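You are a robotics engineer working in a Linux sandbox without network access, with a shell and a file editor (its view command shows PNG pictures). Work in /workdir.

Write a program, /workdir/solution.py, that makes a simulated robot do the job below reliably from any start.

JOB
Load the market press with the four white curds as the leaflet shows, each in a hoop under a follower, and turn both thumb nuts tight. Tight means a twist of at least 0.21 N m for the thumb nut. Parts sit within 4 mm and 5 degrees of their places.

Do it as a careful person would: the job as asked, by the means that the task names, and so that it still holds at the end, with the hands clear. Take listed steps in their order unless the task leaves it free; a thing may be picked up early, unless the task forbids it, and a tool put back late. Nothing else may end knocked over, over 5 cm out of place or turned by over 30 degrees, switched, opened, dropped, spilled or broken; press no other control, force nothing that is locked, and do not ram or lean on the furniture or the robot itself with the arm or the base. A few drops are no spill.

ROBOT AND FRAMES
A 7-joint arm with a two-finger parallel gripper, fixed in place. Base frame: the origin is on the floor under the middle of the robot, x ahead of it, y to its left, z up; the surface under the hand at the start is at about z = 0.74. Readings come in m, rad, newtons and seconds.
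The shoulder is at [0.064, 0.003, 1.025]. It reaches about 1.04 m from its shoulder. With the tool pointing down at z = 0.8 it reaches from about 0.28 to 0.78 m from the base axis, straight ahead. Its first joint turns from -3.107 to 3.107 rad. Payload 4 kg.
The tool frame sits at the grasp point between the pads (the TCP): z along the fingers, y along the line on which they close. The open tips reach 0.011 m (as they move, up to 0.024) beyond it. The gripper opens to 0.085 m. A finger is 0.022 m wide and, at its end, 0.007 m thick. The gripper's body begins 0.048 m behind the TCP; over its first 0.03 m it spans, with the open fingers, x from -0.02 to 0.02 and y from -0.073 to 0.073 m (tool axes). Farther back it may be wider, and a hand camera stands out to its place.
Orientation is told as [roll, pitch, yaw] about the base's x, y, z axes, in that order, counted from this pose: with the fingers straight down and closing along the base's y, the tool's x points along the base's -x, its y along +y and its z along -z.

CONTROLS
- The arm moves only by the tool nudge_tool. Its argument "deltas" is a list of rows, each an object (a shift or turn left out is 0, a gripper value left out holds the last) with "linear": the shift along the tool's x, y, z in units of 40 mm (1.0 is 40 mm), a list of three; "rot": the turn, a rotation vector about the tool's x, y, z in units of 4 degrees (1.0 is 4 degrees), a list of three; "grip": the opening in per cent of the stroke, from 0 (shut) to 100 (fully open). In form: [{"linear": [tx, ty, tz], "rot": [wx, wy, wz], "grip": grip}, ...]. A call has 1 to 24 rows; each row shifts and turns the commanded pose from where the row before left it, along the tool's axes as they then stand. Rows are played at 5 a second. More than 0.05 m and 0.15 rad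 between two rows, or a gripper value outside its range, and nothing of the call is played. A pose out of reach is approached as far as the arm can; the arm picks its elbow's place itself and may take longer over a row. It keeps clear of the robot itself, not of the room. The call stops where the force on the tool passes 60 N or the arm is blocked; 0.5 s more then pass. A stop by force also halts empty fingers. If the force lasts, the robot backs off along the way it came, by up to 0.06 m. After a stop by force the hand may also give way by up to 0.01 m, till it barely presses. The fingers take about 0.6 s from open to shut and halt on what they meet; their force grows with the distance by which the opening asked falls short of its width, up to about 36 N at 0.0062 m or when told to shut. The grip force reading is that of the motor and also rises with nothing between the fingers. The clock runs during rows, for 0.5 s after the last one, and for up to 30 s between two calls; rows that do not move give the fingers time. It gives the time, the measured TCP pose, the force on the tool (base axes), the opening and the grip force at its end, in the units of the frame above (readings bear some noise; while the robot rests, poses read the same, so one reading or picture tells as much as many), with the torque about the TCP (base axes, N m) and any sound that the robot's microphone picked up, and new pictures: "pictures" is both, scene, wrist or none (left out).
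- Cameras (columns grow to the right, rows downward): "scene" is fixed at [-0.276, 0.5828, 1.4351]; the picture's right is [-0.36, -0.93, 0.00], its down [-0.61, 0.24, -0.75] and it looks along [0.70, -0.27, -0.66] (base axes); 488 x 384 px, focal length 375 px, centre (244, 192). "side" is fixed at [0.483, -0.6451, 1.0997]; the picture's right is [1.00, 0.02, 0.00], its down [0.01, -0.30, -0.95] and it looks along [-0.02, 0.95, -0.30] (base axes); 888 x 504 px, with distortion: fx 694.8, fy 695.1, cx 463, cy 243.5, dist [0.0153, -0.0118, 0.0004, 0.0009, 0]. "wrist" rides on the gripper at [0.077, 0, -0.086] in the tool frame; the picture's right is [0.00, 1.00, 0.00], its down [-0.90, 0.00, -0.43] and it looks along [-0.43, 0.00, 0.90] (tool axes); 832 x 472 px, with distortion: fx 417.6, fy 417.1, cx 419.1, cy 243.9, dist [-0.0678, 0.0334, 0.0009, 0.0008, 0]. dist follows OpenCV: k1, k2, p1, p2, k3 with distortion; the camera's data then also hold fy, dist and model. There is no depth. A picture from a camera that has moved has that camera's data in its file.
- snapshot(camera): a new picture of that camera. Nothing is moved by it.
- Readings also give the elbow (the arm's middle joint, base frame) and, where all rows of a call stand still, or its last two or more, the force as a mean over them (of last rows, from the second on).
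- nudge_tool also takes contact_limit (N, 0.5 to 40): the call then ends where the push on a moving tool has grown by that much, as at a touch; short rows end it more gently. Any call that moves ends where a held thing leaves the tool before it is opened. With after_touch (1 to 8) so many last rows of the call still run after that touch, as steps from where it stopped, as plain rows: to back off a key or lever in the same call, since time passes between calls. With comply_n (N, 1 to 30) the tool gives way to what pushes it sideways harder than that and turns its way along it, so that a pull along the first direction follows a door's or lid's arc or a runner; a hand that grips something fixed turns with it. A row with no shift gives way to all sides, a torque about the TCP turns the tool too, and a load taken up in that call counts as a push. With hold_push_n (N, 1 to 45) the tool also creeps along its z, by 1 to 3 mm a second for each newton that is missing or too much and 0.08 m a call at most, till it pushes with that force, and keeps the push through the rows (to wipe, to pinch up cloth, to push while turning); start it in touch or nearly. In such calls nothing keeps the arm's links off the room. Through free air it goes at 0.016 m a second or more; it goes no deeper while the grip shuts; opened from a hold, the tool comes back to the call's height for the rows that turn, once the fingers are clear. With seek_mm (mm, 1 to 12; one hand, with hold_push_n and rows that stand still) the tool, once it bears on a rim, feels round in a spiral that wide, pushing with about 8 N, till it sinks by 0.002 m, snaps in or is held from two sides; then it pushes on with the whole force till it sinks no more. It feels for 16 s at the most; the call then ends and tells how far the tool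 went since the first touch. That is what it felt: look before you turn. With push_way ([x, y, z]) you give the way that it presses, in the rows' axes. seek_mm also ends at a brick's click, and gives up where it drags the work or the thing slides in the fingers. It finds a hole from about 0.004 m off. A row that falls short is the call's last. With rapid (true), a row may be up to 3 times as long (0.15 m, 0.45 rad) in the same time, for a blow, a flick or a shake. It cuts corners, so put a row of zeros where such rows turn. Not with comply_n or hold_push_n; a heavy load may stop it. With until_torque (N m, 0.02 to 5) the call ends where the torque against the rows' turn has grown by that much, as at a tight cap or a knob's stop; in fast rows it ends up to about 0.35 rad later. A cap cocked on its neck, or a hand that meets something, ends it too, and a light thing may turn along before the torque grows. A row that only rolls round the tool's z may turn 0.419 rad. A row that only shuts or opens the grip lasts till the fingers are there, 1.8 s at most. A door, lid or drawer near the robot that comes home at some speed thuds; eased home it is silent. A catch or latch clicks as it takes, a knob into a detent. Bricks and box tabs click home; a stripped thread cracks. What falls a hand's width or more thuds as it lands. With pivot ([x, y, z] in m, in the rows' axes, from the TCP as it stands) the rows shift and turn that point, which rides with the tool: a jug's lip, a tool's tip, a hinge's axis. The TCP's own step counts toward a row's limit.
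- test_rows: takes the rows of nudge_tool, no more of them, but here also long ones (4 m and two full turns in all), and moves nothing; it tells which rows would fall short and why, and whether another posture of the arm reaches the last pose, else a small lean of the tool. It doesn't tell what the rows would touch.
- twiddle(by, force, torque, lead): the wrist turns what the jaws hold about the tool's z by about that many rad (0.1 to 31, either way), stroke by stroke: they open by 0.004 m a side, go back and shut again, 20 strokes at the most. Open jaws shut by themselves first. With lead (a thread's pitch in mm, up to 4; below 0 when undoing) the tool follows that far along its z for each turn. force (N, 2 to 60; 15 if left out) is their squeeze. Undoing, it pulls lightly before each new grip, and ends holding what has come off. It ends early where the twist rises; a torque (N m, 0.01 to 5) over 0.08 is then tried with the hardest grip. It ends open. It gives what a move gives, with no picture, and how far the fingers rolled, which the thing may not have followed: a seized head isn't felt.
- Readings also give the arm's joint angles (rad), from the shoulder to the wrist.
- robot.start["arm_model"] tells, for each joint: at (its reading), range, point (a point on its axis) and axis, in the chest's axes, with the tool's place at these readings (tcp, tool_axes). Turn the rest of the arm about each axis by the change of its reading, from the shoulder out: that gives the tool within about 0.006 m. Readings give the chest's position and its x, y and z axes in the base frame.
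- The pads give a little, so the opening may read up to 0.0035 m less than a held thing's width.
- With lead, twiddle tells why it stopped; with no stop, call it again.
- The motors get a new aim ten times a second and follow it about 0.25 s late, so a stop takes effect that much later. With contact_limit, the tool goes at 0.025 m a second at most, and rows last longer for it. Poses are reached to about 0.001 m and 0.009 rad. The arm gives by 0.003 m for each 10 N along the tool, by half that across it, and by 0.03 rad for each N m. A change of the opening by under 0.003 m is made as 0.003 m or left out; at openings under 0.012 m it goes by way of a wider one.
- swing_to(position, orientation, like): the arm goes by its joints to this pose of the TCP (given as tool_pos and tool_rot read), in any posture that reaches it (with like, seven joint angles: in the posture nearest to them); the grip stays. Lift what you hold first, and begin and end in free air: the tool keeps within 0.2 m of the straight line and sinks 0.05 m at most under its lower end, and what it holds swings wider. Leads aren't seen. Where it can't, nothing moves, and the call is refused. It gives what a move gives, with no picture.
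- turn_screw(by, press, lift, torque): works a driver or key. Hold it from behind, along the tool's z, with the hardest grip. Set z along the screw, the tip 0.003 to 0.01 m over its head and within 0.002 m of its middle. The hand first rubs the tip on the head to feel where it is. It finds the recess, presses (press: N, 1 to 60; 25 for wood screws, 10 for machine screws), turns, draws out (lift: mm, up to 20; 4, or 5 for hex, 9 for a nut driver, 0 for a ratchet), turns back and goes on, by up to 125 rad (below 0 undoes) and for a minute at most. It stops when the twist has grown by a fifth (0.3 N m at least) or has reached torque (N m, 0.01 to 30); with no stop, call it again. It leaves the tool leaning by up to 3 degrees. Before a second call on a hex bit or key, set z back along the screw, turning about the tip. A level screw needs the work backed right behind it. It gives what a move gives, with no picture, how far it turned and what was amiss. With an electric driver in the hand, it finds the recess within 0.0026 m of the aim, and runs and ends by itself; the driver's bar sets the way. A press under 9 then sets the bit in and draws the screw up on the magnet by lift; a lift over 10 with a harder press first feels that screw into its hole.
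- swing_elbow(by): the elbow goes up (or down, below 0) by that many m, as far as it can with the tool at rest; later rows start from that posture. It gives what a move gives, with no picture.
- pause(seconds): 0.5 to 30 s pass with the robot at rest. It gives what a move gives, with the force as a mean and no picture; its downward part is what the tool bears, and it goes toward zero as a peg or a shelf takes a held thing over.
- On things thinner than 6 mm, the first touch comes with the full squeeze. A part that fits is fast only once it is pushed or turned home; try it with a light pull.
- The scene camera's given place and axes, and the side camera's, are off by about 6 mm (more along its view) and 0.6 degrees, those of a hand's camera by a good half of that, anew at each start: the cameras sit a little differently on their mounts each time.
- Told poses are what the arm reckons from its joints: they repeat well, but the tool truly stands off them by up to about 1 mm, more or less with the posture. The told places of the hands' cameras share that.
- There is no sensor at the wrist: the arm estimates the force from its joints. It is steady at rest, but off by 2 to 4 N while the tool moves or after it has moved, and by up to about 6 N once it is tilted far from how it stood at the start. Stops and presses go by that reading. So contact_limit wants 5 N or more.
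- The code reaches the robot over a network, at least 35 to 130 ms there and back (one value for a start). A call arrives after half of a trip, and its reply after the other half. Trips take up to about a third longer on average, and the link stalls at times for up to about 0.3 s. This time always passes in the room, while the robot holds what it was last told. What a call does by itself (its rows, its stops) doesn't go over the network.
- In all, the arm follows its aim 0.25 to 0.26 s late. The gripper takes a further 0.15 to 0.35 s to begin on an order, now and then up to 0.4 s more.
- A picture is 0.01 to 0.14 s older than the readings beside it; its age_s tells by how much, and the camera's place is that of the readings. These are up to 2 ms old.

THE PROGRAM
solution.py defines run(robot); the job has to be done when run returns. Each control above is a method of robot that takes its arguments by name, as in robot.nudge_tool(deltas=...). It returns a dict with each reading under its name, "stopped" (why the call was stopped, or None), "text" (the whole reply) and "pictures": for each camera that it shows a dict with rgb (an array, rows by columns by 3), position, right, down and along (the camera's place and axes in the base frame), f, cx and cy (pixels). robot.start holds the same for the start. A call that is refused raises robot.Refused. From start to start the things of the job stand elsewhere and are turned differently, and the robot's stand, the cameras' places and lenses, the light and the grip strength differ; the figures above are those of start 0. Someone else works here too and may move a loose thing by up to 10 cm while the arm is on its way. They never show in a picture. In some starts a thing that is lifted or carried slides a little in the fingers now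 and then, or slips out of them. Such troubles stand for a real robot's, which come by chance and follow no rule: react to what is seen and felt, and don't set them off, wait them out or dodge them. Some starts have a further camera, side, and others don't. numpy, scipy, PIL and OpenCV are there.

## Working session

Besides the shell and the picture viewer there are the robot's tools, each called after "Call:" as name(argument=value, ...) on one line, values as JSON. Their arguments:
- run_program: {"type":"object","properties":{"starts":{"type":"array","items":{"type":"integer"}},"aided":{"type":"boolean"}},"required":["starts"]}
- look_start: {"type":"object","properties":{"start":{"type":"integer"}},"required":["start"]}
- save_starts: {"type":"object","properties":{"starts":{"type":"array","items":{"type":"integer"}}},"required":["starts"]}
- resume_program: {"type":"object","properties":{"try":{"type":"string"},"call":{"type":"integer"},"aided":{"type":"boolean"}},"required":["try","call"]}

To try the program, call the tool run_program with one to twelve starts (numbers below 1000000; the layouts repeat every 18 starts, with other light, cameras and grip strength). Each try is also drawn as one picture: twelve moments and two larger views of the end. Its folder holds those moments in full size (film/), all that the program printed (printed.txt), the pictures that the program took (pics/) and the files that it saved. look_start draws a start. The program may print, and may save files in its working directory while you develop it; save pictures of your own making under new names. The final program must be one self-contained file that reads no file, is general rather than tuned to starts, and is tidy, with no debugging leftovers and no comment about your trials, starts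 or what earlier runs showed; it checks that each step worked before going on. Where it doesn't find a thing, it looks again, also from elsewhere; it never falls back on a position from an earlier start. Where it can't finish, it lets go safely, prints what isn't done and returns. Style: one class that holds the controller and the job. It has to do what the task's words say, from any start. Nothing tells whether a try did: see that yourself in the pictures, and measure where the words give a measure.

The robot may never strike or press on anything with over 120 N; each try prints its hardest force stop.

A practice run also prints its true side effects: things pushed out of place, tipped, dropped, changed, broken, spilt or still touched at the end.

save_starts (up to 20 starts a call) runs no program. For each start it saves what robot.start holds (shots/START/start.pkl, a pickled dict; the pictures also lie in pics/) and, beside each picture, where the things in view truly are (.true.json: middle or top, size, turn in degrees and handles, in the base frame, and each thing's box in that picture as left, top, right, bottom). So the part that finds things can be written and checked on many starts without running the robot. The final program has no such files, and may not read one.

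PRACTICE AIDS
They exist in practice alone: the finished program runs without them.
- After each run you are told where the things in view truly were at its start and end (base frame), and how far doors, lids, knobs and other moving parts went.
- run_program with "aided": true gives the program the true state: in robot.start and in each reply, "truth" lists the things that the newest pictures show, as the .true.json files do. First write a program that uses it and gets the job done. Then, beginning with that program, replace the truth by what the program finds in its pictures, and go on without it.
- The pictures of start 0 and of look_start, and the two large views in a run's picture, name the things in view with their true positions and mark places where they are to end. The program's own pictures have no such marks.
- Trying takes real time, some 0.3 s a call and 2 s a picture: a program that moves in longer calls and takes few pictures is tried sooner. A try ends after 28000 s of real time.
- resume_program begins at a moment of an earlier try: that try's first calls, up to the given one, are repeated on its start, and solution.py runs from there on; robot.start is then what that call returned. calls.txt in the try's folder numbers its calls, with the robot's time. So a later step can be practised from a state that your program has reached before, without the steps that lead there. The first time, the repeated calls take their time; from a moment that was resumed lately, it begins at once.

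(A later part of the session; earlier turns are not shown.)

```bash
cd /workdir; cat src/50_plan*; cat ed.py build.py chk.py
```

```text
# ---------------------------------------------------------------- choosing poses for the hand

def skins(things):
    return np.concatenate([carry(thing.pose, thing.shape.skin) for thing in things])


def near(points, place, radius):
    return points[np.linalg.norm(points[:, :2] - place[:2], axis=1) < radius]


def distance(pose, boxes, points):
    """How near the points come to the boxes, which ride with the pose."""
    local = (points - pose[0]) @ pose[1]
    local = local[((local > boxes.min(axis=(0, 1)) - 0.05) & (local < boxes.max(axis=(0, 1)) + 0.05)).all(axis=1)]
    outside = np.maximum(np.maximum(boxes[:, :1] - local, local - boxes[:, 1:]), 0)
    return np.sqrt((outside ** 2).sum(axis=2).min(initial=0.05 ** 2))


def hand_corners(tool, gap):
    return carry(tool, np.concatenate([corners(box) for box in hand_boxes(gap)]))


def floor_map(views, middle):
    """A function that tells the height of the table or the board under points near middle."""
    cell, radius = 0.003, 0.2
    board = colour_plan(views, "board", level_grid(middle, radius, cell, BOARD)) > 0.5
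    board = cv2.dilate(cv2.morphologyEx(board.astype(np.uint8), cv2.MORPH_OPEN, np.ones((3, 3))), np.ones((3, 3)))

    def height(points):
        column, row = np.clip(np.round((points[:, :2] - middle[:2] + radius) / cell).astype(int), 0, len(board) - 1).T
        return np.where(board[row, column], BOARD, TABLE)

    return height


def turns(shape):
    """The turns about its upright axis that leave a part as it is."""
    return [(np.zeros(3), spin(yaw * UP)) for yaw in np.arange(0, 2 * np.pi, np.pi / (18 if shape.is_round else 1))]


def holds(shape):
    """Ways to hold an upright part: what each costs, and the tool's pose in the part's frame with the fingers shut
    and with the fingers open. An open hand may be rolled a little, for the part comes round as the fingers shut.
    """
    found = []
    for pitch, roll, (far, offset), (shallow, depth) in itertools.product(
            np.radians([0, 8, -8, 16, -16, 25, -25, 35, -35, 45, -45]), np.radians([0, 6, -6, 12, -12]),
            enumerate(shape.offsets), enumerate(shape.depths)):
        pad, rot = np.array([offset, 0, shape.half[2] - depth + 0.008]), TOOL_DOWN @ spin([0, pitch, 0])
        shut, rolled = ((pad - turn[:, 2] * (fingertip(2 * shape.half[1]) - 0.008), turn)
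                        for turn in (rot, rot @ spin([roll, 0, 0])))
        scant = max(0.005 - depth + shape.half[1] * abs(roll), 0)
        found.append((2 * abs(pitch) + 8 * abs(roll) + 0.6 * far + 0.5 * shallow + 1000 * scant, shut, rolled))
    return sorted(found, key=lambda hold: hold[0])


def awkwardness(arm, tools):
    """What it costs the arm to pass through these tool poses; infinite if it cannot."""
    least = min(leeway(arm, tool) for tool in tools)
    return 3 * max(0.2 - least, 0) + 0.08 * abs(to_polar(arm, tools[0])[3]) if least > 0 else np.inf


def raised(arm, tool, height):
    """The pose lifted to at least this height, and drawn in or out as far as the arm needs."""
    polar, before = to_polar(arm, tool), leeway(arm, tool)
    polar[2] = max(polar[2], height)
    for _ in range(30):
        if leeway(arm, from_polar(arm, polar)) > (min(0.05, before - 0.001) if before > 0 else 0.05):
            break
        polar[1] += 0.01 * np.sign(0.45 - polar[1])
        polar[4:] *= 0.98
    return from_polar(arm, polar)


def free_spots(views, shape, points, start):
    """Upright poses of a part on bare table and clear of the points, those nearest to start first."""
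    cell, found = 0.01, []
    grid = level_grid(np.array([0.35, 0.05]), 0.7, cell, TABLE)
    bare = (colour_plan(views, "wood", grid) > 0.6).astype(np.uint8)
    column, row = np.clip(np.round((points[:, :2] - grid[0, 0, :2]) / cell).astype(int), 0, len(bare) - 1).T
    bare[row, column] = 0
    room = cv2.distanceTransform(bare, cv2.DIST_L2, 5) * cell
    spots = grid[np.abs(np.linalg.norm(grid[..., :2], axis=-1) - 0.56) < 0.16] - shape.skin[:, 2].min() * UP
    for yaw in np.arange(1 if shape.is_round else 12) * np.pi / 12:
        rot = spin(yaw * UP)
        spine = np.outer(np.linspace(-1, 1, 9), rot[:, 0]) * (shape.half[0] - shape.half[1])
        clear = sample(room, (spots[:, None] + spine - grid[0, 0])[..., :2] / cell).min(axis=1) > shape.half[1] + 0.025
        found += [(spot, rot) for spot in spots[clear]]
    return sorted(found, key=lambda pose: np.linalg.norm(pose[0] - start))[::len(found) // 60 + 1]


def plan_release(arm, shape, hold, seat, mouth, points):
    """The best tool pose in which to let go of a part that is to sit at seat, or None.

    The part comes straight down from above the height mouth, which is None on the bare table.
    If it goes into a hoop, it is let go just so high that the fingers stay clear of the rim.
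    """
    best, boxes, points = None, hand_boxes(2 * shape.half[1] + 0.012), near(points, seat[0], 0.35)
    lowest = hand_corners(compose(seat, hold), 2 * shape.half[1] - 0.004)[:, 2].min()
    drop, depth = 0.0007, mouth - seat[0][2] + shape.half[2] if mouth else 0.02
    if mouth and shape in (CURD, FOLLOWER):
        drop = max(drop, mouth + 0.003 - lowest)
    if drop > max(depth - 0.006, 0.001) or lowest < TABLE + 0.0005:
        return None
    if mouth and shape is NUT and tilt_of(hold[1] @ TOOL_DOWN) > 0.1:
        return None
    for turn in turns(shape):
        tool = shifted(compose(compose(seat, turn), hold), drop * UP)
        cost = awkwardness(arm, [tool, shifted(tool, (depth + 0.025) * UP)])
        if cost < (best.cost if best else np.inf):
            way = [shifted(tool, rise * UP) for rise in np.arange(0, SAFE_HEIGHT - tool[0][2], 0.02)]
            fingers, body = (min(distance(pose, part, points) for pose in way) for part in (boxes[:6], boxes[6:]))
            cost += 60 * max(0.005 - fingers, 0) + 60 * max(0.018 - body, 0)
            if fingers > 0.001 and body > 0.003 and cost < (best.cost if best else np.inf):
                best = Record(cost=cost, drop=drop, tool=tool, room=body)
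    return best


def plan_grasp(arm, thing, points, floor, onward, failed):
    """The best way to pick a thing up, or None.

    onward tells what a hold costs at the other end. A hand turned as in one of the failed poses costs more.
    """
    shape, best, points = thing.shape, None, near(points, thing.pose[0], 0.3)
    width = 2 * shape.half[1]
    sides = [thing.pose] + [compose(thing.pose, (np.zeros(3), spin([np.pi, 0, 0])))] * (shape is not PLANK)
    frames = [compose(side, turn) for side in sides if side[1][2, 2] > -0.3 for turn in turns(shape)]
    for base, hold, rolled in holds(shape):
        if best and base > best.cost:
            break
        options = []
        for frame in frames:
            tool = compose(frame, rolled)
            start = shifted(tool, -0.06 * tool[1][:, 2])
            if tool[1][2, 2] > -0.55:
                continue
            cost = base + 0.6 * abs(tool[1][2, 1]) + awkwardness(arm, [tool, start, shifted(tool, 0.05 * UP)])
            cost += 0.4 * sum(np.trace(tool[1].T @ other[1]) > 2.8 for other in failed)
            if cost < (best.cost if best else np.inf):
                options += grasp_options(cost, tool, start, frame, width, points, floor)
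        extra = onward(hold) if options else np.inf
        for option in options:
            if option.cost + extra < (best.cost if best else np.inf):
                best = Record(**{**vars(option), "cost": option.cost + extra, "hold": hold})
    return best


def grasp_options(cost, tool, start, frame, width, points, floor):
    """The openings with which the hand fits round a thing in this pose."""
    tips = np.concatenate([hand_corners(tool, gap) for gap in (width, width + 0.015)])
    if (tips[:, 2] - floor(tips)).min() < 0.0015:
        return []
    options = []
    for spare, penalty in ((0.024, 0.0), (0.015, 0.2), (0.009, 0.6)):
        boxes = hand_boxes(width + spare)
        boxes[:, 0, 2] -= 0.06
        room = distance(tool, boxes, points)
        if room > 0.001:
            options.append(Record(cost=cost + penalty + 60 * max(0.012 - room, 0), tool=tool, start=start,
                                  frame=frame, opening=width + spare, room=room))
        if room > 0.012:
            break
    return options
def sub(path, old, new):
    s=open(path).read(); assert s.count(old)==1,(path,old,s.count(old))
    open(path,'w').write(s.replace(old,new))
def between(path, a, b, new):
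    s=open(path).read(); assert s.count(a)==1,(a,s.count(a)); i=s.index(a); j=s.index(b,i) if b else len(s)
    open(path,'w').write(s[:i]+new+s[j:])
H,G,V,S,F,P,J=('src/'+n+'.py' for n in '00_head 10_geom 20_view 30_shapes 40_fit 50_plan 60_job'.split())
"""build.py final | dev [state.pkl] [experiment.py]"""
import sys,glob,base64,re
src=''.join(open(f).read() for f in sorted(glob.glob('src/*.py')))
if sys.argv[1]=='final':
    src=''.join(l.replace('  #F','') for l in src.splitlines(True) if not l.rstrip().endswith('#D'))
else:
    src=''.join(l for l in src.splitlines(True) if not l.rstrip().endswith('#F'))
    src+=open('dev.py').read(); st=None
    for a in sys.argv[2:]:
        if a.endswith('.pkl'): 
            import pickle,os,cv2
            d=pickle.load(open(a,'rb')); d['overview']=[]
            for n in range(8):
                f=os.path.dirname(a)+'/pic_%03d.pkl'%n; p=pickle.load(open(f,'rb')); p.pop('state'); p.pop('truth')
                p['png']=cv2.imencode('.jpg',cv2.imdecode(p['png'],1),[cv2.IMWRITE_JPEG_QUALITY,60])[1]; d['overview'].append(p)
            st=base64.b64encode(pickle.dumps(d))
        else: src+=open(a).read()
    src+='\nSTATE=%r\n'%st
open('solution.py','w').write(src); compile(src,'solution.py','exec'); print(len(src.splitlines()),'lines')
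import ast,builtins,re
src=open('/workdir/solution.py').read(); t=ast.parse(src)
names={n.id for n in ast.walk(t) if isinstance(n,ast.Name) and isinstance(n.ctx,ast.Store)}|{a.arg for n in ast.walk(t) if isinstance(n,ast.arguments) for a in n.args+n.kwonlyargs+[x for x in (n.vararg,n.kwarg) if x]}|{n.name for n in ast.walk(t) if isinstance(n,(ast.FunctionDef,ast.ClassDef,ast.ExceptHandler))}|{(a.asname or a.name) for n in ast.walk(t) if isinstance(n,(ast.Import,ast.ImportFrom)) for a in n.names}|set(dir(builtins))
print('undefined',{n.id for n in ast.walk(t) if isinstance(n,ast.Name)}-names)
used={n.id for n in ast.walk(t) if isinstance(n,ast.Name) and isinstance(n.ctx,ast.Load)}|{n.attr for n in ast.walk(t) if isinstance(n,ast.Attribute)}
print('unused defs',[n.name for n in ast.walk(t) if isinstance(n,ast.FunctionDef) and n.name not in used])
st={n.attr for n in ast.walk(t) if isinstance(n,ast.Attribute) and isinstance(n.ctx,ast.Store)}|{n.name for n in ast.walk(t) if isinstance(n,ast.FunctionDef)}
print('unknown self.',{n.attr for n in ast.walk(t) if isinstance(n,ast.Attribute) and isinstance(n.value,ast.Name) and n.value.id=='self'}-st)
print('long lines',[i+1 for i,l in enumerate(src.splitlines()) if len(l)>122])
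```

```bash
cd /workdir; sed -n 1,330p src/60_job.py
```

```text
# ---------------------------------------------------------------- the job

class MarketPress:
    """Moves the arm, keeps track of the things on the table, and builds the press step by step.

    A step that goes wrong raises RuntimeError; the hand then gets clear and the step is tried anew.
    """

    def __init__(self, robot):
        self.robot, self.arm = robot, measure_arm(robot.start)
        self.camera = Record(correction=(np.zeros(3), np.eye(3)), table=np.ones(3), margin=41)
        self.steps, self.built, self.loose = leaflet_steps(), [], []
        self.stand = self.leaflet = self.held = None
        self.taken, self.catches, self.grip_rate = False, 0, 4000.0
        self.overview, self.vantages = [], itertools.cycle(VANTAGES)
        self.note(robot.start)
        self.aim = self.pose

    # ------------------------------------------------------------ moving and looking

    def note(self, reply):
        self.reply, self.gap = reply, reply["finger_gap"]
        self.pose = np.array(reply["tool_pos"]), Rotation.from_euler("xyz", reply["tool_rot"]).as_matrix() @ TOOL_DOWN

    def follow(self, poses, **options):
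        """Goes through the poses and tells whether the last one was reached."""
        for first in range(0, len(poses), 24):
            rows = []
            for pose in poses[first:first + 24]:
                shift, turn = compose(invert(self.aim), pose)
                rows.append({"linear": (shift / 0.04).tolist(), "rot": (np.degrees(spin_of(turn)) / 4).tolist()})
                self.aim = pose
            self.note(self.robot.nudge_tool(deltas=rows, **options))
            astray = (np.linalg.norm(self.pose[0] - self.aim[0]) > 0.008
                      or np.linalg.norm(spin_of(self.pose[1] @ self.aim[1].T)) > 0.05)
            if self.reply["stopped"] or astray:
                self.say("halt", self.reply["stopped"], self.change(self.pose, self.aim), self.reply["ft_force"], self.gap)  #D
                self.aim = self.pose
                if self.held and "left the tool" in (self.reply["stopped"] or ""):
                    raise RuntimeError(f"the {self.held.shape.name} slipped in the fingers")
                return False
        return True

    def move(self, poses, **options):
        if not self.follow(poses, **options):
            raise RuntimeError(f"the arm did not get through ({self.reply['stopped'] or 'out of reach'})")

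    def feel(self, goal, step=0.005, limit=8):
        """Goes straight to the goal, slowly, and stops at a touch; tells whether the way was free."""
        return self.follow(straight(self.aim, goal, step), contact_limit=limit)

    def grip(self, opening, rest=2):
        """Sets the opening, rests for so many rows, and learns how the squeeze grows with the opening asked."""
        self.note(self.robot.nudge_tool(deltas=[{"grip": float(np.clip(100 * opening / STROKE, 0, 100))}] + [{}] * rest))
        self.say("grip", round(opening, 4), self.gap, self.reply["grasp_force"])  #D
        if 5 < self.reply["grasp_force"] < 20 and self.gap - opening > 0.002:
            self.grip_rate = self.reply["grasp_force"] / (self.gap - opening)

    def swing(self, goal):
        """Goes to the goal by the joints, which also brings the elbow up; tells whether there was a way."""
        turn = Rotation.from_matrix(goal[1] @ TOOL_DOWN).as_euler("xyz")
        try:
            self.note(self.robot.swing_to(position=goal[0].tolist(), orientation=turn.tolist(),
                                          like=posture(self.arm, goal).tolist()))
        except self.robot.Refused:
            self.say("swing refused")  #D
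            return False
        self.aim = self.pose
        return True

    def roll(self, angle, step=0.22, **options):
        """Rolls the hand clockwise, as seen from above."""
        count = int(abs(angle) / step) + 1
        self.move([(self.aim[0], self.aim[1] @ spin(angle * share * UP)) for share in np.arange(1, count + 1) / count],
                  **options)

    def travel(self, goal):
        """Goes up, over everything, and down to the goal."""
        points = skins([thing for thing in (self.stand, self.leaflet) if thing]) if self.stand else np.zeros((0, 3))
        for height in SAFE_HEIGHT + np.array([0, 0.03, 0.06, 0.1]):
            start, end = raised(self.arm, self.aim, height), raised(self.arm, goal, height)
            cruise = arc(self.arm, start, end)
            if min(self.room(tool, points) for tool in cruise) > 0.02:
                break
        self.move(straight(self.aim, start) + cruise + straight(end, goal))

    def room(self, tool, points):
        """How near the hand and what it holds come to the points."""
        room = distance(tool, hand_boxes(self.gap), points)
        if self.held:
            half = self.held.shape.half
            room = min(room, distance(compose(tool, self.held.grip), np.array([[-half, half]]), points))
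        return room

    def snap(self):
        self.note(self.robot.pause(seconds=0.5))
        return self.robot.snapshot(camera="wrist")["pictures"]["wrist"]

    def look(self):
        """A view from where the hand is; later moves count from the pose that it tells."""
        view = make_view(self.snap(), self.gap, self.camera)
        self.aim = view.tool
        return view

    def gaze(self, target, side, yaw=0.0, height=SAFE_HEIGHT):
        """A pose from which the camera sees the target clear of the fingers, so far to one side of the picture."""
        heading, radius = to_polar(self.arm, (target, TOOL_DOWN))[:2]
        for lean in np.arange(0, 0.8, 0.1):
            rot = from_polar(self.arm, [heading, radius, 0, yaw, 0, lean * np.sign(0.45 - radius)])[1]
            sight, eye = rot @ (-0.33, side, 1), rot @ CAMERA_PLACE
            pose = target - eye + sight * (height + eye[2] - target[2]) / sight[2], rot
            if leeway(self.arm, pose) > 0.1:
                break
        return raised(self.arm, pose, height)

    def look_from(self, pose):
        self.travel(pose)
        return self.look()

    # ------------------------------------------------------------ finding things

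    def overview_poses(self):
        """Poses that show the whole table between them; from one call to the next they differ."""
        aside, radius, lean = next(self.vantages)
        headings = [-0.6, 0.05, 0.7, 1.35][::1 if to_polar(self.arm, self.aim)[0] < 0.4 else -1]
        return [from_polar(self.arm, [heading + aside, radius, 1.17, 0, 0, lean]) for heading in headings]

    def survey(self):
        """Looks over the whole table and round the stand, and learns from it how the camera sits."""
        def views_from(poses):
            for pose in poses:
                self.travel(pose)
                shots.append((self.snap(), self.gap))
            return [make_view(*shot, self.camera) for shot in shots]

        shots, poses = [], self.overview_poses()
        self.move(straight(self.aim, shifted(self.aim, (1.1 - self.aim[0][2]) * UP)))
        if not any(self.swing(pose) for pose in poses):
            self.roll(self.reply["joint angles"][6])
        self.camera.table = table_colour(views_from(poses))
        stand = white_thing(views_from([]), STAND)
        self.camera.correction = camera_correction(
            views_from(self.gaze(stand.pose[0] + 0.08 * UP, 0, yaw, 1.1) for yaw in (-1.9, -0.6, 0.6, 1.9)))
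        self.camera.margin = 7
        self.overview = views_from([])
        self.stand, self.leaflet = stand, white_thing(self.overview, LEAFLET)
        self.check_stand(self.overview[4:])
        self.update(self.overview, self.stand.pose[0], 0.7)

    def check_stand(self, views):
        """Measures the stand anew by its rods and its tray. If it is gone, seeks it and raises RuntimeError."""
        pose, score = fit_stand([covered(view, self.built + self.in_hand(view)) for view in views], self.stand.pose)
        self.say("stand", self.change(pose, self.stand.pose), round(score, 2))  #D
        if score > 0.55:
            return self.shift_stand(pose)
        views = [self.look_from(pose) for pose in self.overview_poses()]
        pose, score = fit_stand(views, white_thing(views, STAND).pose)
        self.say("sought", self.change(pose, self.stand.pose), round(score, 2), round(support(views, STAND, self.stand.pose), 2))  #D
        if score > support(views, STAND, self.stand.pose) + 0.15:
            self.shift_stand(twin(STAND, pose, self.stand.pose[1]))
        raise RuntimeError("the stand had to be sought anew")

    def shift_stand(self, pose):
        """Takes this as the stand's pose; what is built on the stand goes along."""
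        change = compose(pose, invert(self.stand.pose))
        for thing in self.built + [self.stand]:
            thing.pose = compose(change, thing.pose)

    def in_hand(self, view):
        return [Record(shape=self.held.shape, pose=compose(view.tool, self.held.grip))] if self.held else []

    def update(self, views, middle, radius):
        """Replaces what is known of the loose parts within radius of middle by what the views show."""
        found = [thing for thing in scan(views, middle, radius)
                 if not any(overlap(part, thing) for part in self.built)]
        for thing in found:
            thing.tried = sum((other.tried for other in self.loose if apart(other.pose, thing.pose)[0] < 0.01), [])
        self.loose = found + [thing for thing in self.loose if np.linalg.norm((thing.pose[0] - middle)[:2]) > radius - 0.01
                              and not any(overlap(other, thing) for other in found)]
        self.show(found)  #D

    def obstacles(self, besides=None):
        return skins([thing for thing in self.loose + self.built + [self.stand, self.leaflet] if thing is not besides])

    def look_round(self):
        """Looks over the whole table anew."""
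        self.update([self.look_from(pose) for pose in self.overview_poses()], self.stand.pose[0], 0.7)

    def look_at(self, target):
        """Two views of the target from above."""
        poses = sorted((self.gaze(target, side) for side in (-0.33, 0.33)),
                       key=lambda pose: np.linalg.norm(pose[0] - self.aim[0]))
        self.travel(poses[0])
        if abs(self.reply["joint angles"][2]) > 0.25 and not self.held:
            self.swing(poses[0])
        return [self.look(), self.look_from(poses[1])]

    def find(self, step):
        """The loose part that is easiest to use for this step as it lies now, and two views that show it."""
        def effort(thing):
            grasp = self.grasp_for(step, thing, self.overview, thing.tried)
            return (grasp.cost if grasp else 20) + 60 * max(0.7 - thing.score, 0) + 2 * len(thing.tried)

        for _ in range(5):
            known = [thing for thing in self.loose if thing.shape is step.shape]
            if not known:
                self.look_round()
                continue
            guess = (min(known, key=effort) if known[1:] else known[0]).pose[0]
            views = self.look_at(guess)
            self.update(views, guess, 0.15)
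            for thing in self.loose:
                if thing.shape is step.shape and np.linalg.norm(thing.pose[0] - guess) < 0.03:
                    return thing, views
        raise RuntimeError(f"no {step.shape.name} was found")

    # ------------------------------------------------------------ picking up

    def seat(self, step):
        """Where the step's part belongs, going by the part or the rods that guide it."""
        pose = compose(self.stand.pose, (step.place, np.eye(3)))
        if step.guide is None:
            return pose
        guide, aside = self.built[step.guide].pose, step.place - self.steps[step.guide].place
        along = guide[1][:, 0] * np.sign(guide[1][:, 0] @ pose[1][:, 0])
        return np.r_[(guide[0] + aside[0] * along)[:2], pose[0][2]], pose[1]

    def release_for(self, step, hold, besides=None):
        return plan_release(self.arm, step.shape, hold, self.seat(step), TABLE + step.mouth, self.obstacles(besides))

    def grasp_for(self, step, thing, views, failed):
        """The best grasp, counting what it costs to put the part in place with it, or else to take it anew."""
        costs = {}

        def onward(hold):
            if id(hold) not in costs:
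                release = self.release_for(step, hold, thing)
                costs[id(hold)] = release.cost if release else 4.0
            return costs[id(hold)]

        return plan_grasp(self.arm, thing, self.obstacles(thing), floor_map(views, thing.pose[0]), onward, failed)

    def approach(self, step, thing, views):
        """Brings the open hand close to the thing and looks at it from there; gives the grasp."""
        shape, far, failed = thing.shape, views, thing.tried
        for agreement in (0.07, 0.09, 0.13):
            grasp = self.grasp_for(step, thing, far, failed)
            if grasp is None:
                raise RuntimeError(f"the hand does not get at the {shape.name}")
            thing.tried = failed + [grasp.tool]
            self.say("grasp", shape.name, round(grasp.cost, 2), round(grasp.room, 4), grasp.opening, to_polar(self.arm, grasp.tool), grasp.hold[0], spin_of(TOOL_DOWN @ grasp.hold[1]))  #D
            self.travel(grasp.start)
            self.grip(grasp.opening)
            views = [self.look()] + views
            seen = identify(views, shape, thing.pose[0], yaw_of(thing.pose[1]), thing.pose)
            pose, planned = twin(shape, seen.pose, thing.pose[1]), thing.pose
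            self.say("close", self.change(pose, thing.pose), round(seen.score, 2), round(support(views[:1], shape, pose), 2))  #D
            if support(views[:1], shape, pose) < 0.45 or apart(pose, planned)[0] > 0.012:
                raise RuntimeError(f"the {shape.name} is not where it was")
            thing.pose = pose
            if apart(pose, planned)[1] < agreement:
                change = compose(pose, invert(planned))
                grasp.tool, grasp.start, grasp.frame = (compose(change, old)
                                                        for old in (grasp.tool, grasp.start, grasp.frame))
                return grasp
        raise RuntimeError(f"the {shape.name} could not be made out")

    def pick(self, step, thing, views):
        """Takes the thing, which the views show, and lifts it."""
        shape = step.shape
        grasp = self.approach(step, thing, views)
        self.move(straight(self.aim, grasp.start))
        if not self.feel(grasp.tool):
            raise RuntimeError(f"the hand met something on its way to the {shape.name}")
        view = self.look()
        pose = fit([view], shape, grasp.frame, (0.003, 0.003, 0.001, 0.02, 0.02, 0.02), (20, 12, 8, 5, 3, 3))
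        self.say("between", self.change(pose, grasp.frame), round(support([view], shape, pose), 2))  #D
        if support([view], shape, pose) < 0.4 or apart(pose, grasp.frame)[0] > 0.004:
            raise RuntimeError(f"the {shape.name} is not between the fingers")
        self.shut_on(shape)
        if not self.gripping(shape):
            self.grip(grasp.opening)
            raise RuntimeError(f"the fingers did not shut on the {shape.name}")
        view = self.look()
        planned = shifted(compose(grasp.tool, invert(grasp.hold)), (pose[0] - grasp.frame[0]) * (1, 1, 0))
        slack = (0.003, 0.003, 0.00005 if shape.is_round else 0.001, 0.03, 0.03, 0.03)
        pose = fit([view], as_held(shape, self.gap), planned, slack, (12, 8, 5, 3, 3))
        self.say("shut", self.change(compose(invert(view.tool), pose), invert(grasp.hold)), round(support([view], as_held(shape, self.gap), pose), 2))  #D
        self.loose = [other for other in self.loose if other is not thing]
        self.held, self.taken = Record(shape=shape, grip=compose(invert(view.tool), pose), origin=pose), True
        self.move(straight(self.aim, shifted(self.aim, 0.05 * UP), 0.01))
        self.check_grip(self.look())

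    def shut_on(self, shape):
        """Shuts the fingers on a part. A curd is first just touched, then taken with the least change of the opening."""
        if shape is not CURD:
            return self.grip(2 * shape.half[1] - shape.squeeze)
        self.grip(2 * shape.half[1] + 0.0001)
        for _ in range(3):
            self.grip(self.gap - shape.squeeze, rest=0)
            if self.mean_squeeze() > 0.5:
                return

    def mean_squeeze(self):
        """The grip force as a mean of several readings, for a soft part is held with hardly more than their noise."""
        forces = []
        for _ in range(7):
            self.note(self.robot.nudge_tool(deltas=[{}]))
            forces.append(self.reply["grasp_force"])
        self.say("settled", self.gap, np.mean(forces[1:]))  #D
        return np.mean(forces[1:])

    def gripping(self, shape):
        """Whether the opening is that of fingers which hold such a part."""
        return -(0.009 if shape is CURD else min(0.6 * shape.squeeze, 0.0045)) < self.gap - 2 * shape.half[1] < 0.003

    def check_grip(self, view, jolted=True):
        """Measures how the part sits in the hand."""
        shape = self.held.shape
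        grip, score = track(covered(view, self.built), as_held(shape, self.gap), self.held.grip, jolted)
        self.say("in hand", self.change(grip, self.held.grip), round(score, 2), grip[0] * 1000, self.gap, self.reply["grasp_force"])  #D
        if not self.gripping(shape) or shape is CURD and score < 0.6 and self.mean_squeeze() < 0.25:
            self.held = None
            raise RuntimeError(f"the {shape.name} slipped out of the fingers")
        self.held.grip = grip

    # ------------------------------------------------------------ putting in place
```

```bash
cd /workdir; sed -n 331,640p src/60_job.py; cat dev.py
```

```text
    def check_guide(self, step, views):
        """Measures anew what the step's part has to find."""
        if step.guide is None:
            return self.check_stand(views)
        guide = self.built[step.guide]
        others = [thing for thing in self.built + [self.stand] if thing is not guide]
        views = [covered(view, others + self.in_hand(view)) for view in views]
        model = PLANK_TOP if guide.shape is PLANK else guide.shape
        pose = fit(views, model, guide.pose, (0.003, 0.003, 0.0003, 0.003, 0.003, 0.015), (8, 5, 3, 3))
        score = support(views, model, pose)
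        self.say("guide", self.change(pose, guide.pose), round(score, 2))  #D
        if score < 0.35:
            self.check_stand(self.look_at(self.stand.pose[0] + 0.1 * UP))
            raise RuntimeError(f"the {guide.shape.name} in the press is not where it was")
        guide.pose = pose

    def line_up(self, step, release):
        """Brings the part just over its seat; gives the tool's pose for letting go."""
        shape = step.shape
        self.say("release", round(release.cost, 2), round(release.room, 4), round(release.drop, 4), to_polar(self.arm, release.tool))  #D
        if step.guide is None:
            over, ahead = shifted(release.tool, (SAFE_HEIGHT - release.tool[0][2]) * UP), 0.0 if shape is NUT else 0.04
            spots = [compose(over, (np.array([ahead, side, -0.02]), np.eye(3))) for side in (-0.12, 0.12)]
            views = [self.look_from(raised(self.arm, spot, SAFE_HEIGHT)) for spot in spots]
        else:
            views = self.look_at(self.seat(step)[0])
        for rise in (0.02, 0.008, 0.008, 0.008, 0.008):
            self.check_grip(views[-1])
            self.check_guide(step, views)
            tool = self.tool_for(step, release)
            bottom = self.seat(step)[0][2] + release.drop - shape.half[2] - HUB * (shape is NUT)
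            hover = shifted(tool, (TABLE + step.mouth + rise - bottom) * UP)
            self.say("error", self.change(hover, self.aim))  #D
            if apart(hover, self.aim)[0] < 0.002 and apart(hover, self.aim)[1] < 0.03:
                self.move(straight(self.aim, hover))
                return tool
            over = raised(self.arm, hover, self.aim[0][2])
            if rise > 0.01:
                self.travel(over)
            self.move(straight(self.aim, over) + straight(over, hover, 0.03))
            views.append(self.look())
        raise RuntimeError(f"the {shape.name} could not be lined up")

    def tool_for(self, step, release):
        """The tool pose, next to the planned one, that has the part as it is now held upright over its seat.

        A part that keeps catching is tried a little to one side and another.
        """
        seat = twin(step.shape, self.seat(step), release.tool[1] @ self.held.grip[1])
        aside = spin(2.4 * self.catches * UP)[:, 0] * (0.0008 if self.catches > 1 else 0)
        return compose(shifted(seat, release.drop * UP + aside), invert(self.held.grip))

    def let_go(self):
        """Opens the fingers a little and draws the hand up."""
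        width, self.held = 2 * self.held.shape.half[1], None
        self.grip(width + 0.012)
        self.rise()

    def rise(self):
        """Draws the open hand up from round a part."""
        clear = shifted(self.aim, 0.02 * UP)
        self.move(straight(self.aim, clear, 0.01) + straight(clear, raised(self.arm, clear, clear[0][2] + 0.02), 0.01))

    def put(self, step):
        """Lowers the held part onto its seat and lets go of it."""
        shape = step.shape
        release = self.release_for(step, invert(self.held.grip))
        if release is None:
            self.set_aside()
            raise RuntimeError(f"the {shape.name} had to be set down for a new hold")
        tool = self.line_up(step, release)
        free = self.feel(tool)
        self.say("lowered", free, self.change(self.pose, tool), self.reply["ft_force"])  #D
        view = self.look()
        self.check_grip(view, jolted=False)
        miss = compose(view.tool, self.held.grip)[0] - self.seat(step)[0] - release.drop * UP
        self.say("miss", miss * 1000)  #D
        if miss[2] > 0.0035:
            self.catches += 1
            raise RuntimeError(f"the {shape.name} caught on its way down")
        if not shape.is_round and np.linalg.norm(miss[:2]) > 0.0007:
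            self.feel(shifted(self.aim, -miss * (1, 1, 0)))
        self.let_go()
        if not self.accept(step, [self.look(), self.look_from(raised(self.arm, self.aim, SAFE_HEIGHT))]):
            raise RuntimeError(f"the {shape.name} does not sit in its place")

    def accept(self, step, views):
        """Counts the step as done if the views show its part in its place."""
        seat, inside = self.seat(step), step.shape is CURD
        model = CURD_TOP if inside else step.shape
        others = [thing for thing in self.built + [self.stand] if not (inside and thing is self.built[step.guide])]
        views = [covered(view, others) for view in views]
        pose = fit(views, model, seat, (0.005, 0.005, 0.003, 0.1, 0.1, 0.05), (8, 5, 3, 3))
        score, (shift, turn) = support(views, model, pose), apart(twin(model, pose, seat[1]), seat)
        self.say("placed", self.change(pose, seat), round(score, 2))  #D
        if score < (0.62 if inside else 0.48) or shift > 0.004 or turn > 0.085:
            return False
        self.built.append(Record(shape=step.shape, pose=(np.r_[pose[0][:2], seat[0][2]], seat[1])))
        self.taken, self.catches = False, 0
        return True

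    def stray(self, step, views):
        """The step's part if it has come to rest on the press a little off its seat, else None."""
        seat, views = self.seat(step), [covered(view, self.built + [self.stand]) for view in views]
        rises = np.arange(0.003, step.mouth - step.place[2] + step.shape.half[2] + 0.008, 0.008)
        best = max((refine(views, step.shape, shifted(seat, offset), (10, 7, 5, 3, 3))
                    for rise in rises for offset in ring(0.004, rise, 5)), key=lambda thing: thing.score)
        self.say("stray", self.change(best.pose, seat), round(best.score, 2))  #D
        return best if best.score > 0.6 else None

    def set_aside(self):
        """Stands the held part upright on a free spot of the table, or else where it was taken from."""
        shape, points, best = self.held.shape, self.obstacles(), None
        for seat in free_spots(self.overview, shape, points, self.aim[0]) + [self.held.origin]:
            release = plan_release(self.arm, shape, invert(self.held.grip), seat, None, points)
            if release and (best is None or release.cost < best.cost):
                best, place = release, seat
            if best and best.cost < 0.5:
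                break
        if best is None:
            raise RuntimeError(f"there is no room to set the {shape.name} down")
        self.travel(shifted(best.tool, 0.04 * UP))
        self.feel(best.tool)
        self.let_go()
        self.loose.append(Record(shape=shape, pose=place, score=1.0, tried=[]))
        self.taken = False

    # ------------------------------------------------------------ the thumb nuts

    def round_nut(self, nut, yaw):
        """The tool's pose on the nut's axis, with the fingertips beside its head."""
        polar = to_polar(self.arm, (nut.pose[0] + NUT_HOLD * UP, TOOL_DOWN))
        return from_polar(self.arm, [*polar[:3], yaw, 0, 0])

    def centre_on(self, nut):
        """Measures the nut from two sides and brings the open hand round it, ready for a stroke."""
        tool = self.round_nut(nut, 0.2)
        if abs(self.reply["joint angles"][2]) > 0.6:
            self.travel(raised(self.arm, tool, SAFE_HEIGHT + 0.04))
            self.swing(self.aim)
        if apart(self.aim, tool)[0] < 0.01:
            self.move(arc(self.arm, self.aim, tool))
        else:
            self.travel(shifted(tool, 0.022 * UP))
            self.grip(NUT_OPEN)
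            if not self.feel(tool):
                raise RuntimeError("the hand met something on its way to the thumb nut")
        views = [self.look()]
        self.move(arc(self.arm, self.aim, self.round_nut(nut, SWEEP / 2)))
        views.append(self.look())
        pose = fit(views, NUT, nut.pose, (0.003, 0.003, 0.005, 0.003, 0.003, 0.01), (20, 12, 8, 5, 3, 3))
        self.say("nut", pose[0] * 1000, self.change(pose, nut.pose), round(support(views, NUT, pose), 2), self.reply["joint angles"])  #D
        if support(views, NUT, pose) < 0.4:
            raise RuntimeError("the thumb nut is not on its rod")
        nut.pose = pose
        tool = self.round_nut(nut, SWEEP / 2)
        for _ in range(2):
            self.say("centre", self.change(self.aim, tool))  #D
            if np.linalg.norm((self.aim[0] - tool[0])[:2]) < 0.0007:
                break
            self.move(straight(self.aim, tool))
            self.look()

    def pinch_nut(self, force):
        self.grip(2 * NUT.half[1] - 0.0015 - force / self.grip_rate)
        if not self.gripping(NUT) or self.reply["grasp_force"] < 3:
            raise RuntimeError("the fingers did not shut on the thumb nut")

    def run_down(self, nut):
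        """Starts a nut on its thread and turns it down until it is just short of the bar."""
        bar = next(part for part in self.built if part.shape is BAR)
        lowest = bar.pose[0][2] + BAR.half[2] + HUB + NUT.half[2] + 0.0005
        loose = TABLE + self.steps[-1].place[2] - 0.0015
        for _ in range(8):
            self.centre_on(nut)
            height = nut.pose[0][2]
            left = 2 * np.pi * (height - lowest) / PITCH
            strokes = min(int(np.ceil(left / SWEEP)), 4)
            for stroke in range(strokes):
                if stroke:
                    self.roll(-min(left / strokes, SWEEP))
                pressed = height > loose and stroke == 0
                self.pinch_nut(20 if pressed else 12)
                self.roll(min(left / strokes, SWEEP), **({"step": 0.14, "hold_push_n": 5} if pressed else {}))
                self.grip(NUT_OPEN)
            if left < 4 * SWEEP:
                return self.rise()
        raise RuntimeError("the thumb nut does not go down its thread")

    def twist(self, nut):
        """Turns a nut on with a firm grip, an eighth of a turn at a time; tells for each whether the nut stayed.

        A nut stays only when it is so tight that the fingers slip over its corners, which takes some 0.4 N m.
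        """
        self.centre_on(nut)
        self.pinch_nut(FIRM)
        angle, stayed = head_angle(self.look(), nut.pose), []
        while len(stayed) < 5 and stayed[-2:] != [True, True]:
            self.roll(np.pi / 4)
            before, angle = angle, head_angle(self.look(), nut.pose)
            stayed.append(abs(wrap(12 * (angle - before))) < 12 * 0.1)
            self.say("turned", np.round(np.degrees(before - angle) % 30, 1), self.reply["ft_torque"][2], self.gap, self.reply["grasp_force"])  #D
        self.grip(NUT_OPEN)
        self.rise()
        return stayed

    def tighten(self):
        """Runs both nuts down, then tightens them in turns, so that the bar stays level, until both stay tight."""
        nuts, tight = self.built[-2:], 0
        for nut in nuts[::-1]:
            self.insist(3, self.run_down, nut)
        for nut in nuts * 10:
            stayed = self.insist(3, self.twist, nut)
            tight = tight + 1 if all(stayed[-2:]) else 0
            if tight >= (3 if all(stayed) else 5):
                return
        raise RuntimeError("the thumb nuts keep turning")

    # ------------------------------------------------------------ the whole job

    def get_clear(self):
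        """Takes the hand up from where a step broke off, with the part if it still has it."""
        if self.held:
            self.check_grip(self.look())
        elif self.aim[0][2] < SAFE_HEIGHT - 0.03:
            if len(self.built) == len(self.steps):
                self.grip(NUT_OPEN)
            self.move(straight(self.aim, shifted(self.aim, -0.05 * self.aim[1][:, 2]), 0.015))
        self.move(straight(self.aim, raised(self.arm, self.aim, SAFE_HEIGHT), 0.02))

    def insist(self, attempts, work, *arguments):
        """Does the work; after a mishap the hand gets clear and begins it anew."""
        for attempt in range(attempts):
            try:
                if attempt:
                    self.get_clear()
                return work(*arguments)
            except (RuntimeError, self.robot.Refused) as mishap:
                self.say("MISHAP", mishap)  #D
                if attempt == attempts - 1:
                    raise
                print(f"Trying again: {mishap}.")

    def build(self, step):
        """Gets one part into its place, also one that is in the hand already or has left it."""
        if self.taken and not self.held:
            views = self.look_at(self.seat(step)[0])
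            if self.accept(step, views):
                return
            stray = self.stray(step, views)
            if stray:
                self.pick(step, stray, views)
            else:
                self.look_round()
                self.taken = False
        if not self.held:
            self.pick(step, *self.find(step))
        self.put(step)

    def inspect(self):
        """Looks over the table a last time, which also takes the hand clear: no part may have left the press."""
        self.look_round()
        for thing in self.loose:
            if thing.score > 0.8:
                raise RuntimeError(f"a {thing.shape.name} lies outside the press")

    def withdraw(self):
        """Sets down what the hand holds and takes the hand up."""
        self.get_clear()
        if self.held:
            self.set_aside()
            self.get_clear()

    def run(self):
        tight = False
        try:
            if not self.stand:  #D
                self.insist(3, self.survey)  #D
            self.insist(3, self.survey)  #F
            for step in self.steps:  #F
            for step in self.steps[len(self.built):]:  #D
                self.mark()  #D
                self.insist(10, self.build, step)
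            self.mark()  #D
            self.tighten()
            tight = True
            self.mark()  #D
            self.insist(2, self.inspect)
            print("The press is loaded and both thumb nuts are tight.")
        except (RuntimeError, ValueError, self.robot.Refused) as reason:
            self.say("GAVE UP", traceback.format_exc())  #D
            left = [f"put in a {step.shape.name}" for step in self.steps[len(self.built):]]
            left += [] if tight else ["tighten the thumb nuts"]
            print(f"Stopped: {reason}. Not done: {', '.join(left) or 'pass the last check'}.")
            with contextlib.suppress(RuntimeError, self.robot.Refused):
                self.insist(3, self.withdraw)


def run(robot):
    MarketPress(robot).run()

# ================================================================ dev layer
import pickle, time, traceback, base64, os
np.set_printoptions(suppress=True, linewidth=200, precision=3)
SHAPES = {s.name: s for s in (PLANK, BAR, HOOP, CURD, FOLLOWER, NUT, STAND, LEAFLET)}
class Spy:
    def __init__(self, robot): self._r = robot; self.calls = 0; self.start = robot.start; self.Refused = robot.Refused; self.truth = robot.start.get('truth')
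    def __getattr__(self, name):
        f = getattr(self._r, name)
        def call(**k):
            r = f(**k); self.calls += 1
            if r.get('truth'): self.truth = r['truth']
            return r
        return call
def pack(t): return None if t is None else {**vars(t), 'shape': t.shape.name}
def unpack(d): return None if d is None else Record(**{**d, 'shape': SHAPES[d['shape']]})
class Dev(MarketPress):
    def __init__(self, robot):
        self.log = open('log.txt', 'w'); self.n = 0; self.t0 = time.time(); self.tag = ''
        super().__init__(Spy(robot))
    def say(self, *a): print('[%d %.0fs]' % (self.robot.calls, self.reply['time_s']), *a, file=self.log, flush=True)
    def change(self, a, b): return '%s %s' % (np.round((a[0] - b[0]) * 1000, 1), np.round(np.degrees(spin_of(a[1] @ b[1].T)), 1))
    def show(self, things):
        self.say('seen', '; '.join('%s %s t%.0f %.2f' % (t.shape.name, np.round(t.pose[0] * 1000).astype(int), np.degrees(tilt_of(t.pose[1])), t.score) for t in things))
    def state(self):
        return dict(camera=vars(self.camera), built=[pack(t) for t in self.built], loose=[pack(t) for t in self.loose], stand=pack(self.stand), leaflet=pack(self.leaflet), held=pack(self.held), aim=self.aim, calls=self.robot.calls)
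    def restore(self, d):
        self.camera = Record(**d['camera']); self.built = [unpack(t) for t in d['built']]; self.loose = [unpack(t) for t in d['loose']]
        self.stand, self.leaflet, self.held, self.aim = unpack(d['stand']), unpack(d['leaflet']), unpack(d['held']), d['aim']
        self.robot.calls = d['calls']
        self.overview = [make_view({**p, 'rgb': cv2.imdecode(p['png'], 1)}, p['gap'], self.camera) for p in d.get('overview', [])]
    def mark(self):
        self.say('==== step', len(self.built), 'real %.0f' % (time.time() - self.t0))
        pickle.dump(self.state(), open('state_%d.pkl' % self.robot.calls, 'wb'))
    def snap(self):
        pic = super().snap(); d = dict(pic)
        d['png'] = cv2.imencode('.png', np.asarray(d.pop('rgb'), np.uint8))[1]
        d.update(gap=self.gap, state=self.state(), truth=self.robot.truth, who=[f.name for f in traceback.extract_stack()[-6:-1]])
        pickle.dump(d, open('pic_%03d.pkl' % self.n, 'wb')); self.say('pic', self.n); self.n += 1
        return pic
def run(robot):
    job = Dev(robot)
    try:
        if STATE: job.restore(pickle.loads(base64.b64decode(STATE)))
        EXPERIMENT(job)
    except Exception:
        job.say(traceback.format_exc()); print(traceback.format_exc().splitlines()[-1])
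    job.say('end real %.0f' % (time.time() - job.t0))
def EXPERIMENT(job):
    job.run()
```

```bash
cd /workdir; ls runs | tail -30; grep -h "==== step\|end real" runs/026_start59/log.txt; ls runs/026_start59 | grep state; cat tg.py; python3 tg.py 026
```

```text
024_start1
024_start2
024_start20
024_start30
024_start35
024_start36
024_start37
024_start38
024_start39
024_start52
025_start30
025_start35
025_start36
025_start37
025_start38
025_start39
025_start52
025_start9
026_start33
026_start35
026_start54
026_start56
026_start57
026_start59
026_start62
026_start63
026_start66
026_start68
026_start69
026_start71
[26 40s] ==== step 0 real 90
[74 126s] ==== step 1 real 214
[119 181s] ==== step 2 real 312
[163 243s] ==== step 3 real 420
[215 305s] ==== step 4 real 526
[267 364s] ==== step 5 real 633
[311 420s] ==== step 6 real 736
[355 476s] ==== step 7 real 825
[403 542s] ==== step 8 real 921
[447 596s] ==== step 9 real 1013
[516 690s] ==== step 10 real 1167
[568 746s] ==== step 11 real 1262
[620 807s] ==== step 12 real 1374
[664 858s] ==== step 13 real 1474
[749 970s] ==== step 14 real 1658
[794 1024s] ==== step 15 real 1756
[838 1074s] ==== step 16 real 1861
[924 1192s] ==== step 17 real 2042
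[1218 1651s] ==== step 17 real 3327
[1230 1666s] end real 3357
state_119.pkl
state_1218.pkl
state_163.pkl
state_215.pkl
state_26.pkl
state_267.pkl
state_311.pkl
state_355.pkl
state_403.pkl
state_447.pkl
state_516.pkl
state_568.pkl
state_620.pkl
state_664.pkl
state_74.pkl
state_749.pkl
state_794.pkl
state_838.pkl
state_924.pkl
import glob,re,sys
for f in sorted(sum((glob.glob(f'runs/{r}_start*/log.txt') for r in sys.argv[1:]),[])):
    L=open(f).read().splitlines(); out=[]; t0=None; last=None
    for i,l in enumerate(L):
        m=re.match(r'\[\d+ (\d+)s\] nut \[\s*([-\d.]+)\s+([-\d.]+)\s+([-\d.]+)',l)
        if m: last=m
        m=re.match(r'\[\d+ (\d+)s\] turned ([\d.]+) (\S+) (\S+) (\S+)',l)
        if m:
            if last: out.append('| %s z%.1f:'%(int(float(last.group(2))),float(last.group(4))-900)); last=None
            t0=t0 or int(m.group(1)); out.append('%.0f'%float(m.group(2))); F=m.group(5)
        m=re.match(r'\[\d+ (\d+)s\] end real',l)
        if m and t0: print(f.split('/')[1],'%ds'%(int(m.group(1))-t0),'F',F,' '.join(out))
026_start33 110s F 28.5 | 498 z55.5: 15 14 7 30 29 | 328 z55.5: 5 26 | 498 z55.5: 22 15 0 0 | 328 z55.7: 30 29
026_start35 174s F 21.8 | 465 z55.2: 15 15 14 15 16 | 471 z55.7: 13 26 3 | 465 z54.5: 15 15 14 1 28 | 471 z55.6: 14 14 4 30 | 465 z54.4: 7 1 30 | 471 z55.5: 2 29
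026_start56 85s F 27.4 | 580 z55.7: 14 15 14 0 29 | 404 z55.7: 29 1 | 580 z55.4: 3 3
026_start57 130s F 33.6 | 508 z55.8: 15 15 30 30 | 411 z55.8: 30 29 | 508 z55.7: 16 29 0 | 411 z56.2: 2 8 0 30 | 508 z55.6: 1 29
026_start59 180s F 31.4 | 301 z55.2: 14 16 15 15 15 | 431 z55.8: 22 15 13 2 23 | 301 z54.6: 15 24 4 1 | 431 z55.0: 2 30 | 303 z54.7: 10 7 17 0 1 | 433 z54.9: 2 0
026_start62 176s F 19.7 | 382 z55.7: 16 15 14 13 21 | 525 z55.4: 1 15 16 28 18 | 382 z54.8: 15 15 0 4 | 525 z55.1: 26 1 | 382 z54.6: 0 6 0 0 | 525 z54.8: 3 30
026_start63 140s F 29.9 | 528 z55.3: 22 15 6 0 | 544 z55.6: 15 15 1 20 30 | 528 z55.7: 10 0 0 | 545 z55.3: 30 1 | 528 z55.3: 30 0
026_start66 141s F 23.3 | 479 z55.6: 15 15 23 5 17 | 573 z55.1: 9 9 4 2 | 478 z55.1: 7 0 29 | 573 z55.3: 15 28 5 | 478 z55.3: 0 2
026_start71 114s F 26.4 | 465 z56.5: 14 16 30 0 | 471 z55.6: 30 1 | 465 z55.9: 15 15 0 30 | 471 z55.8: 29 1
```

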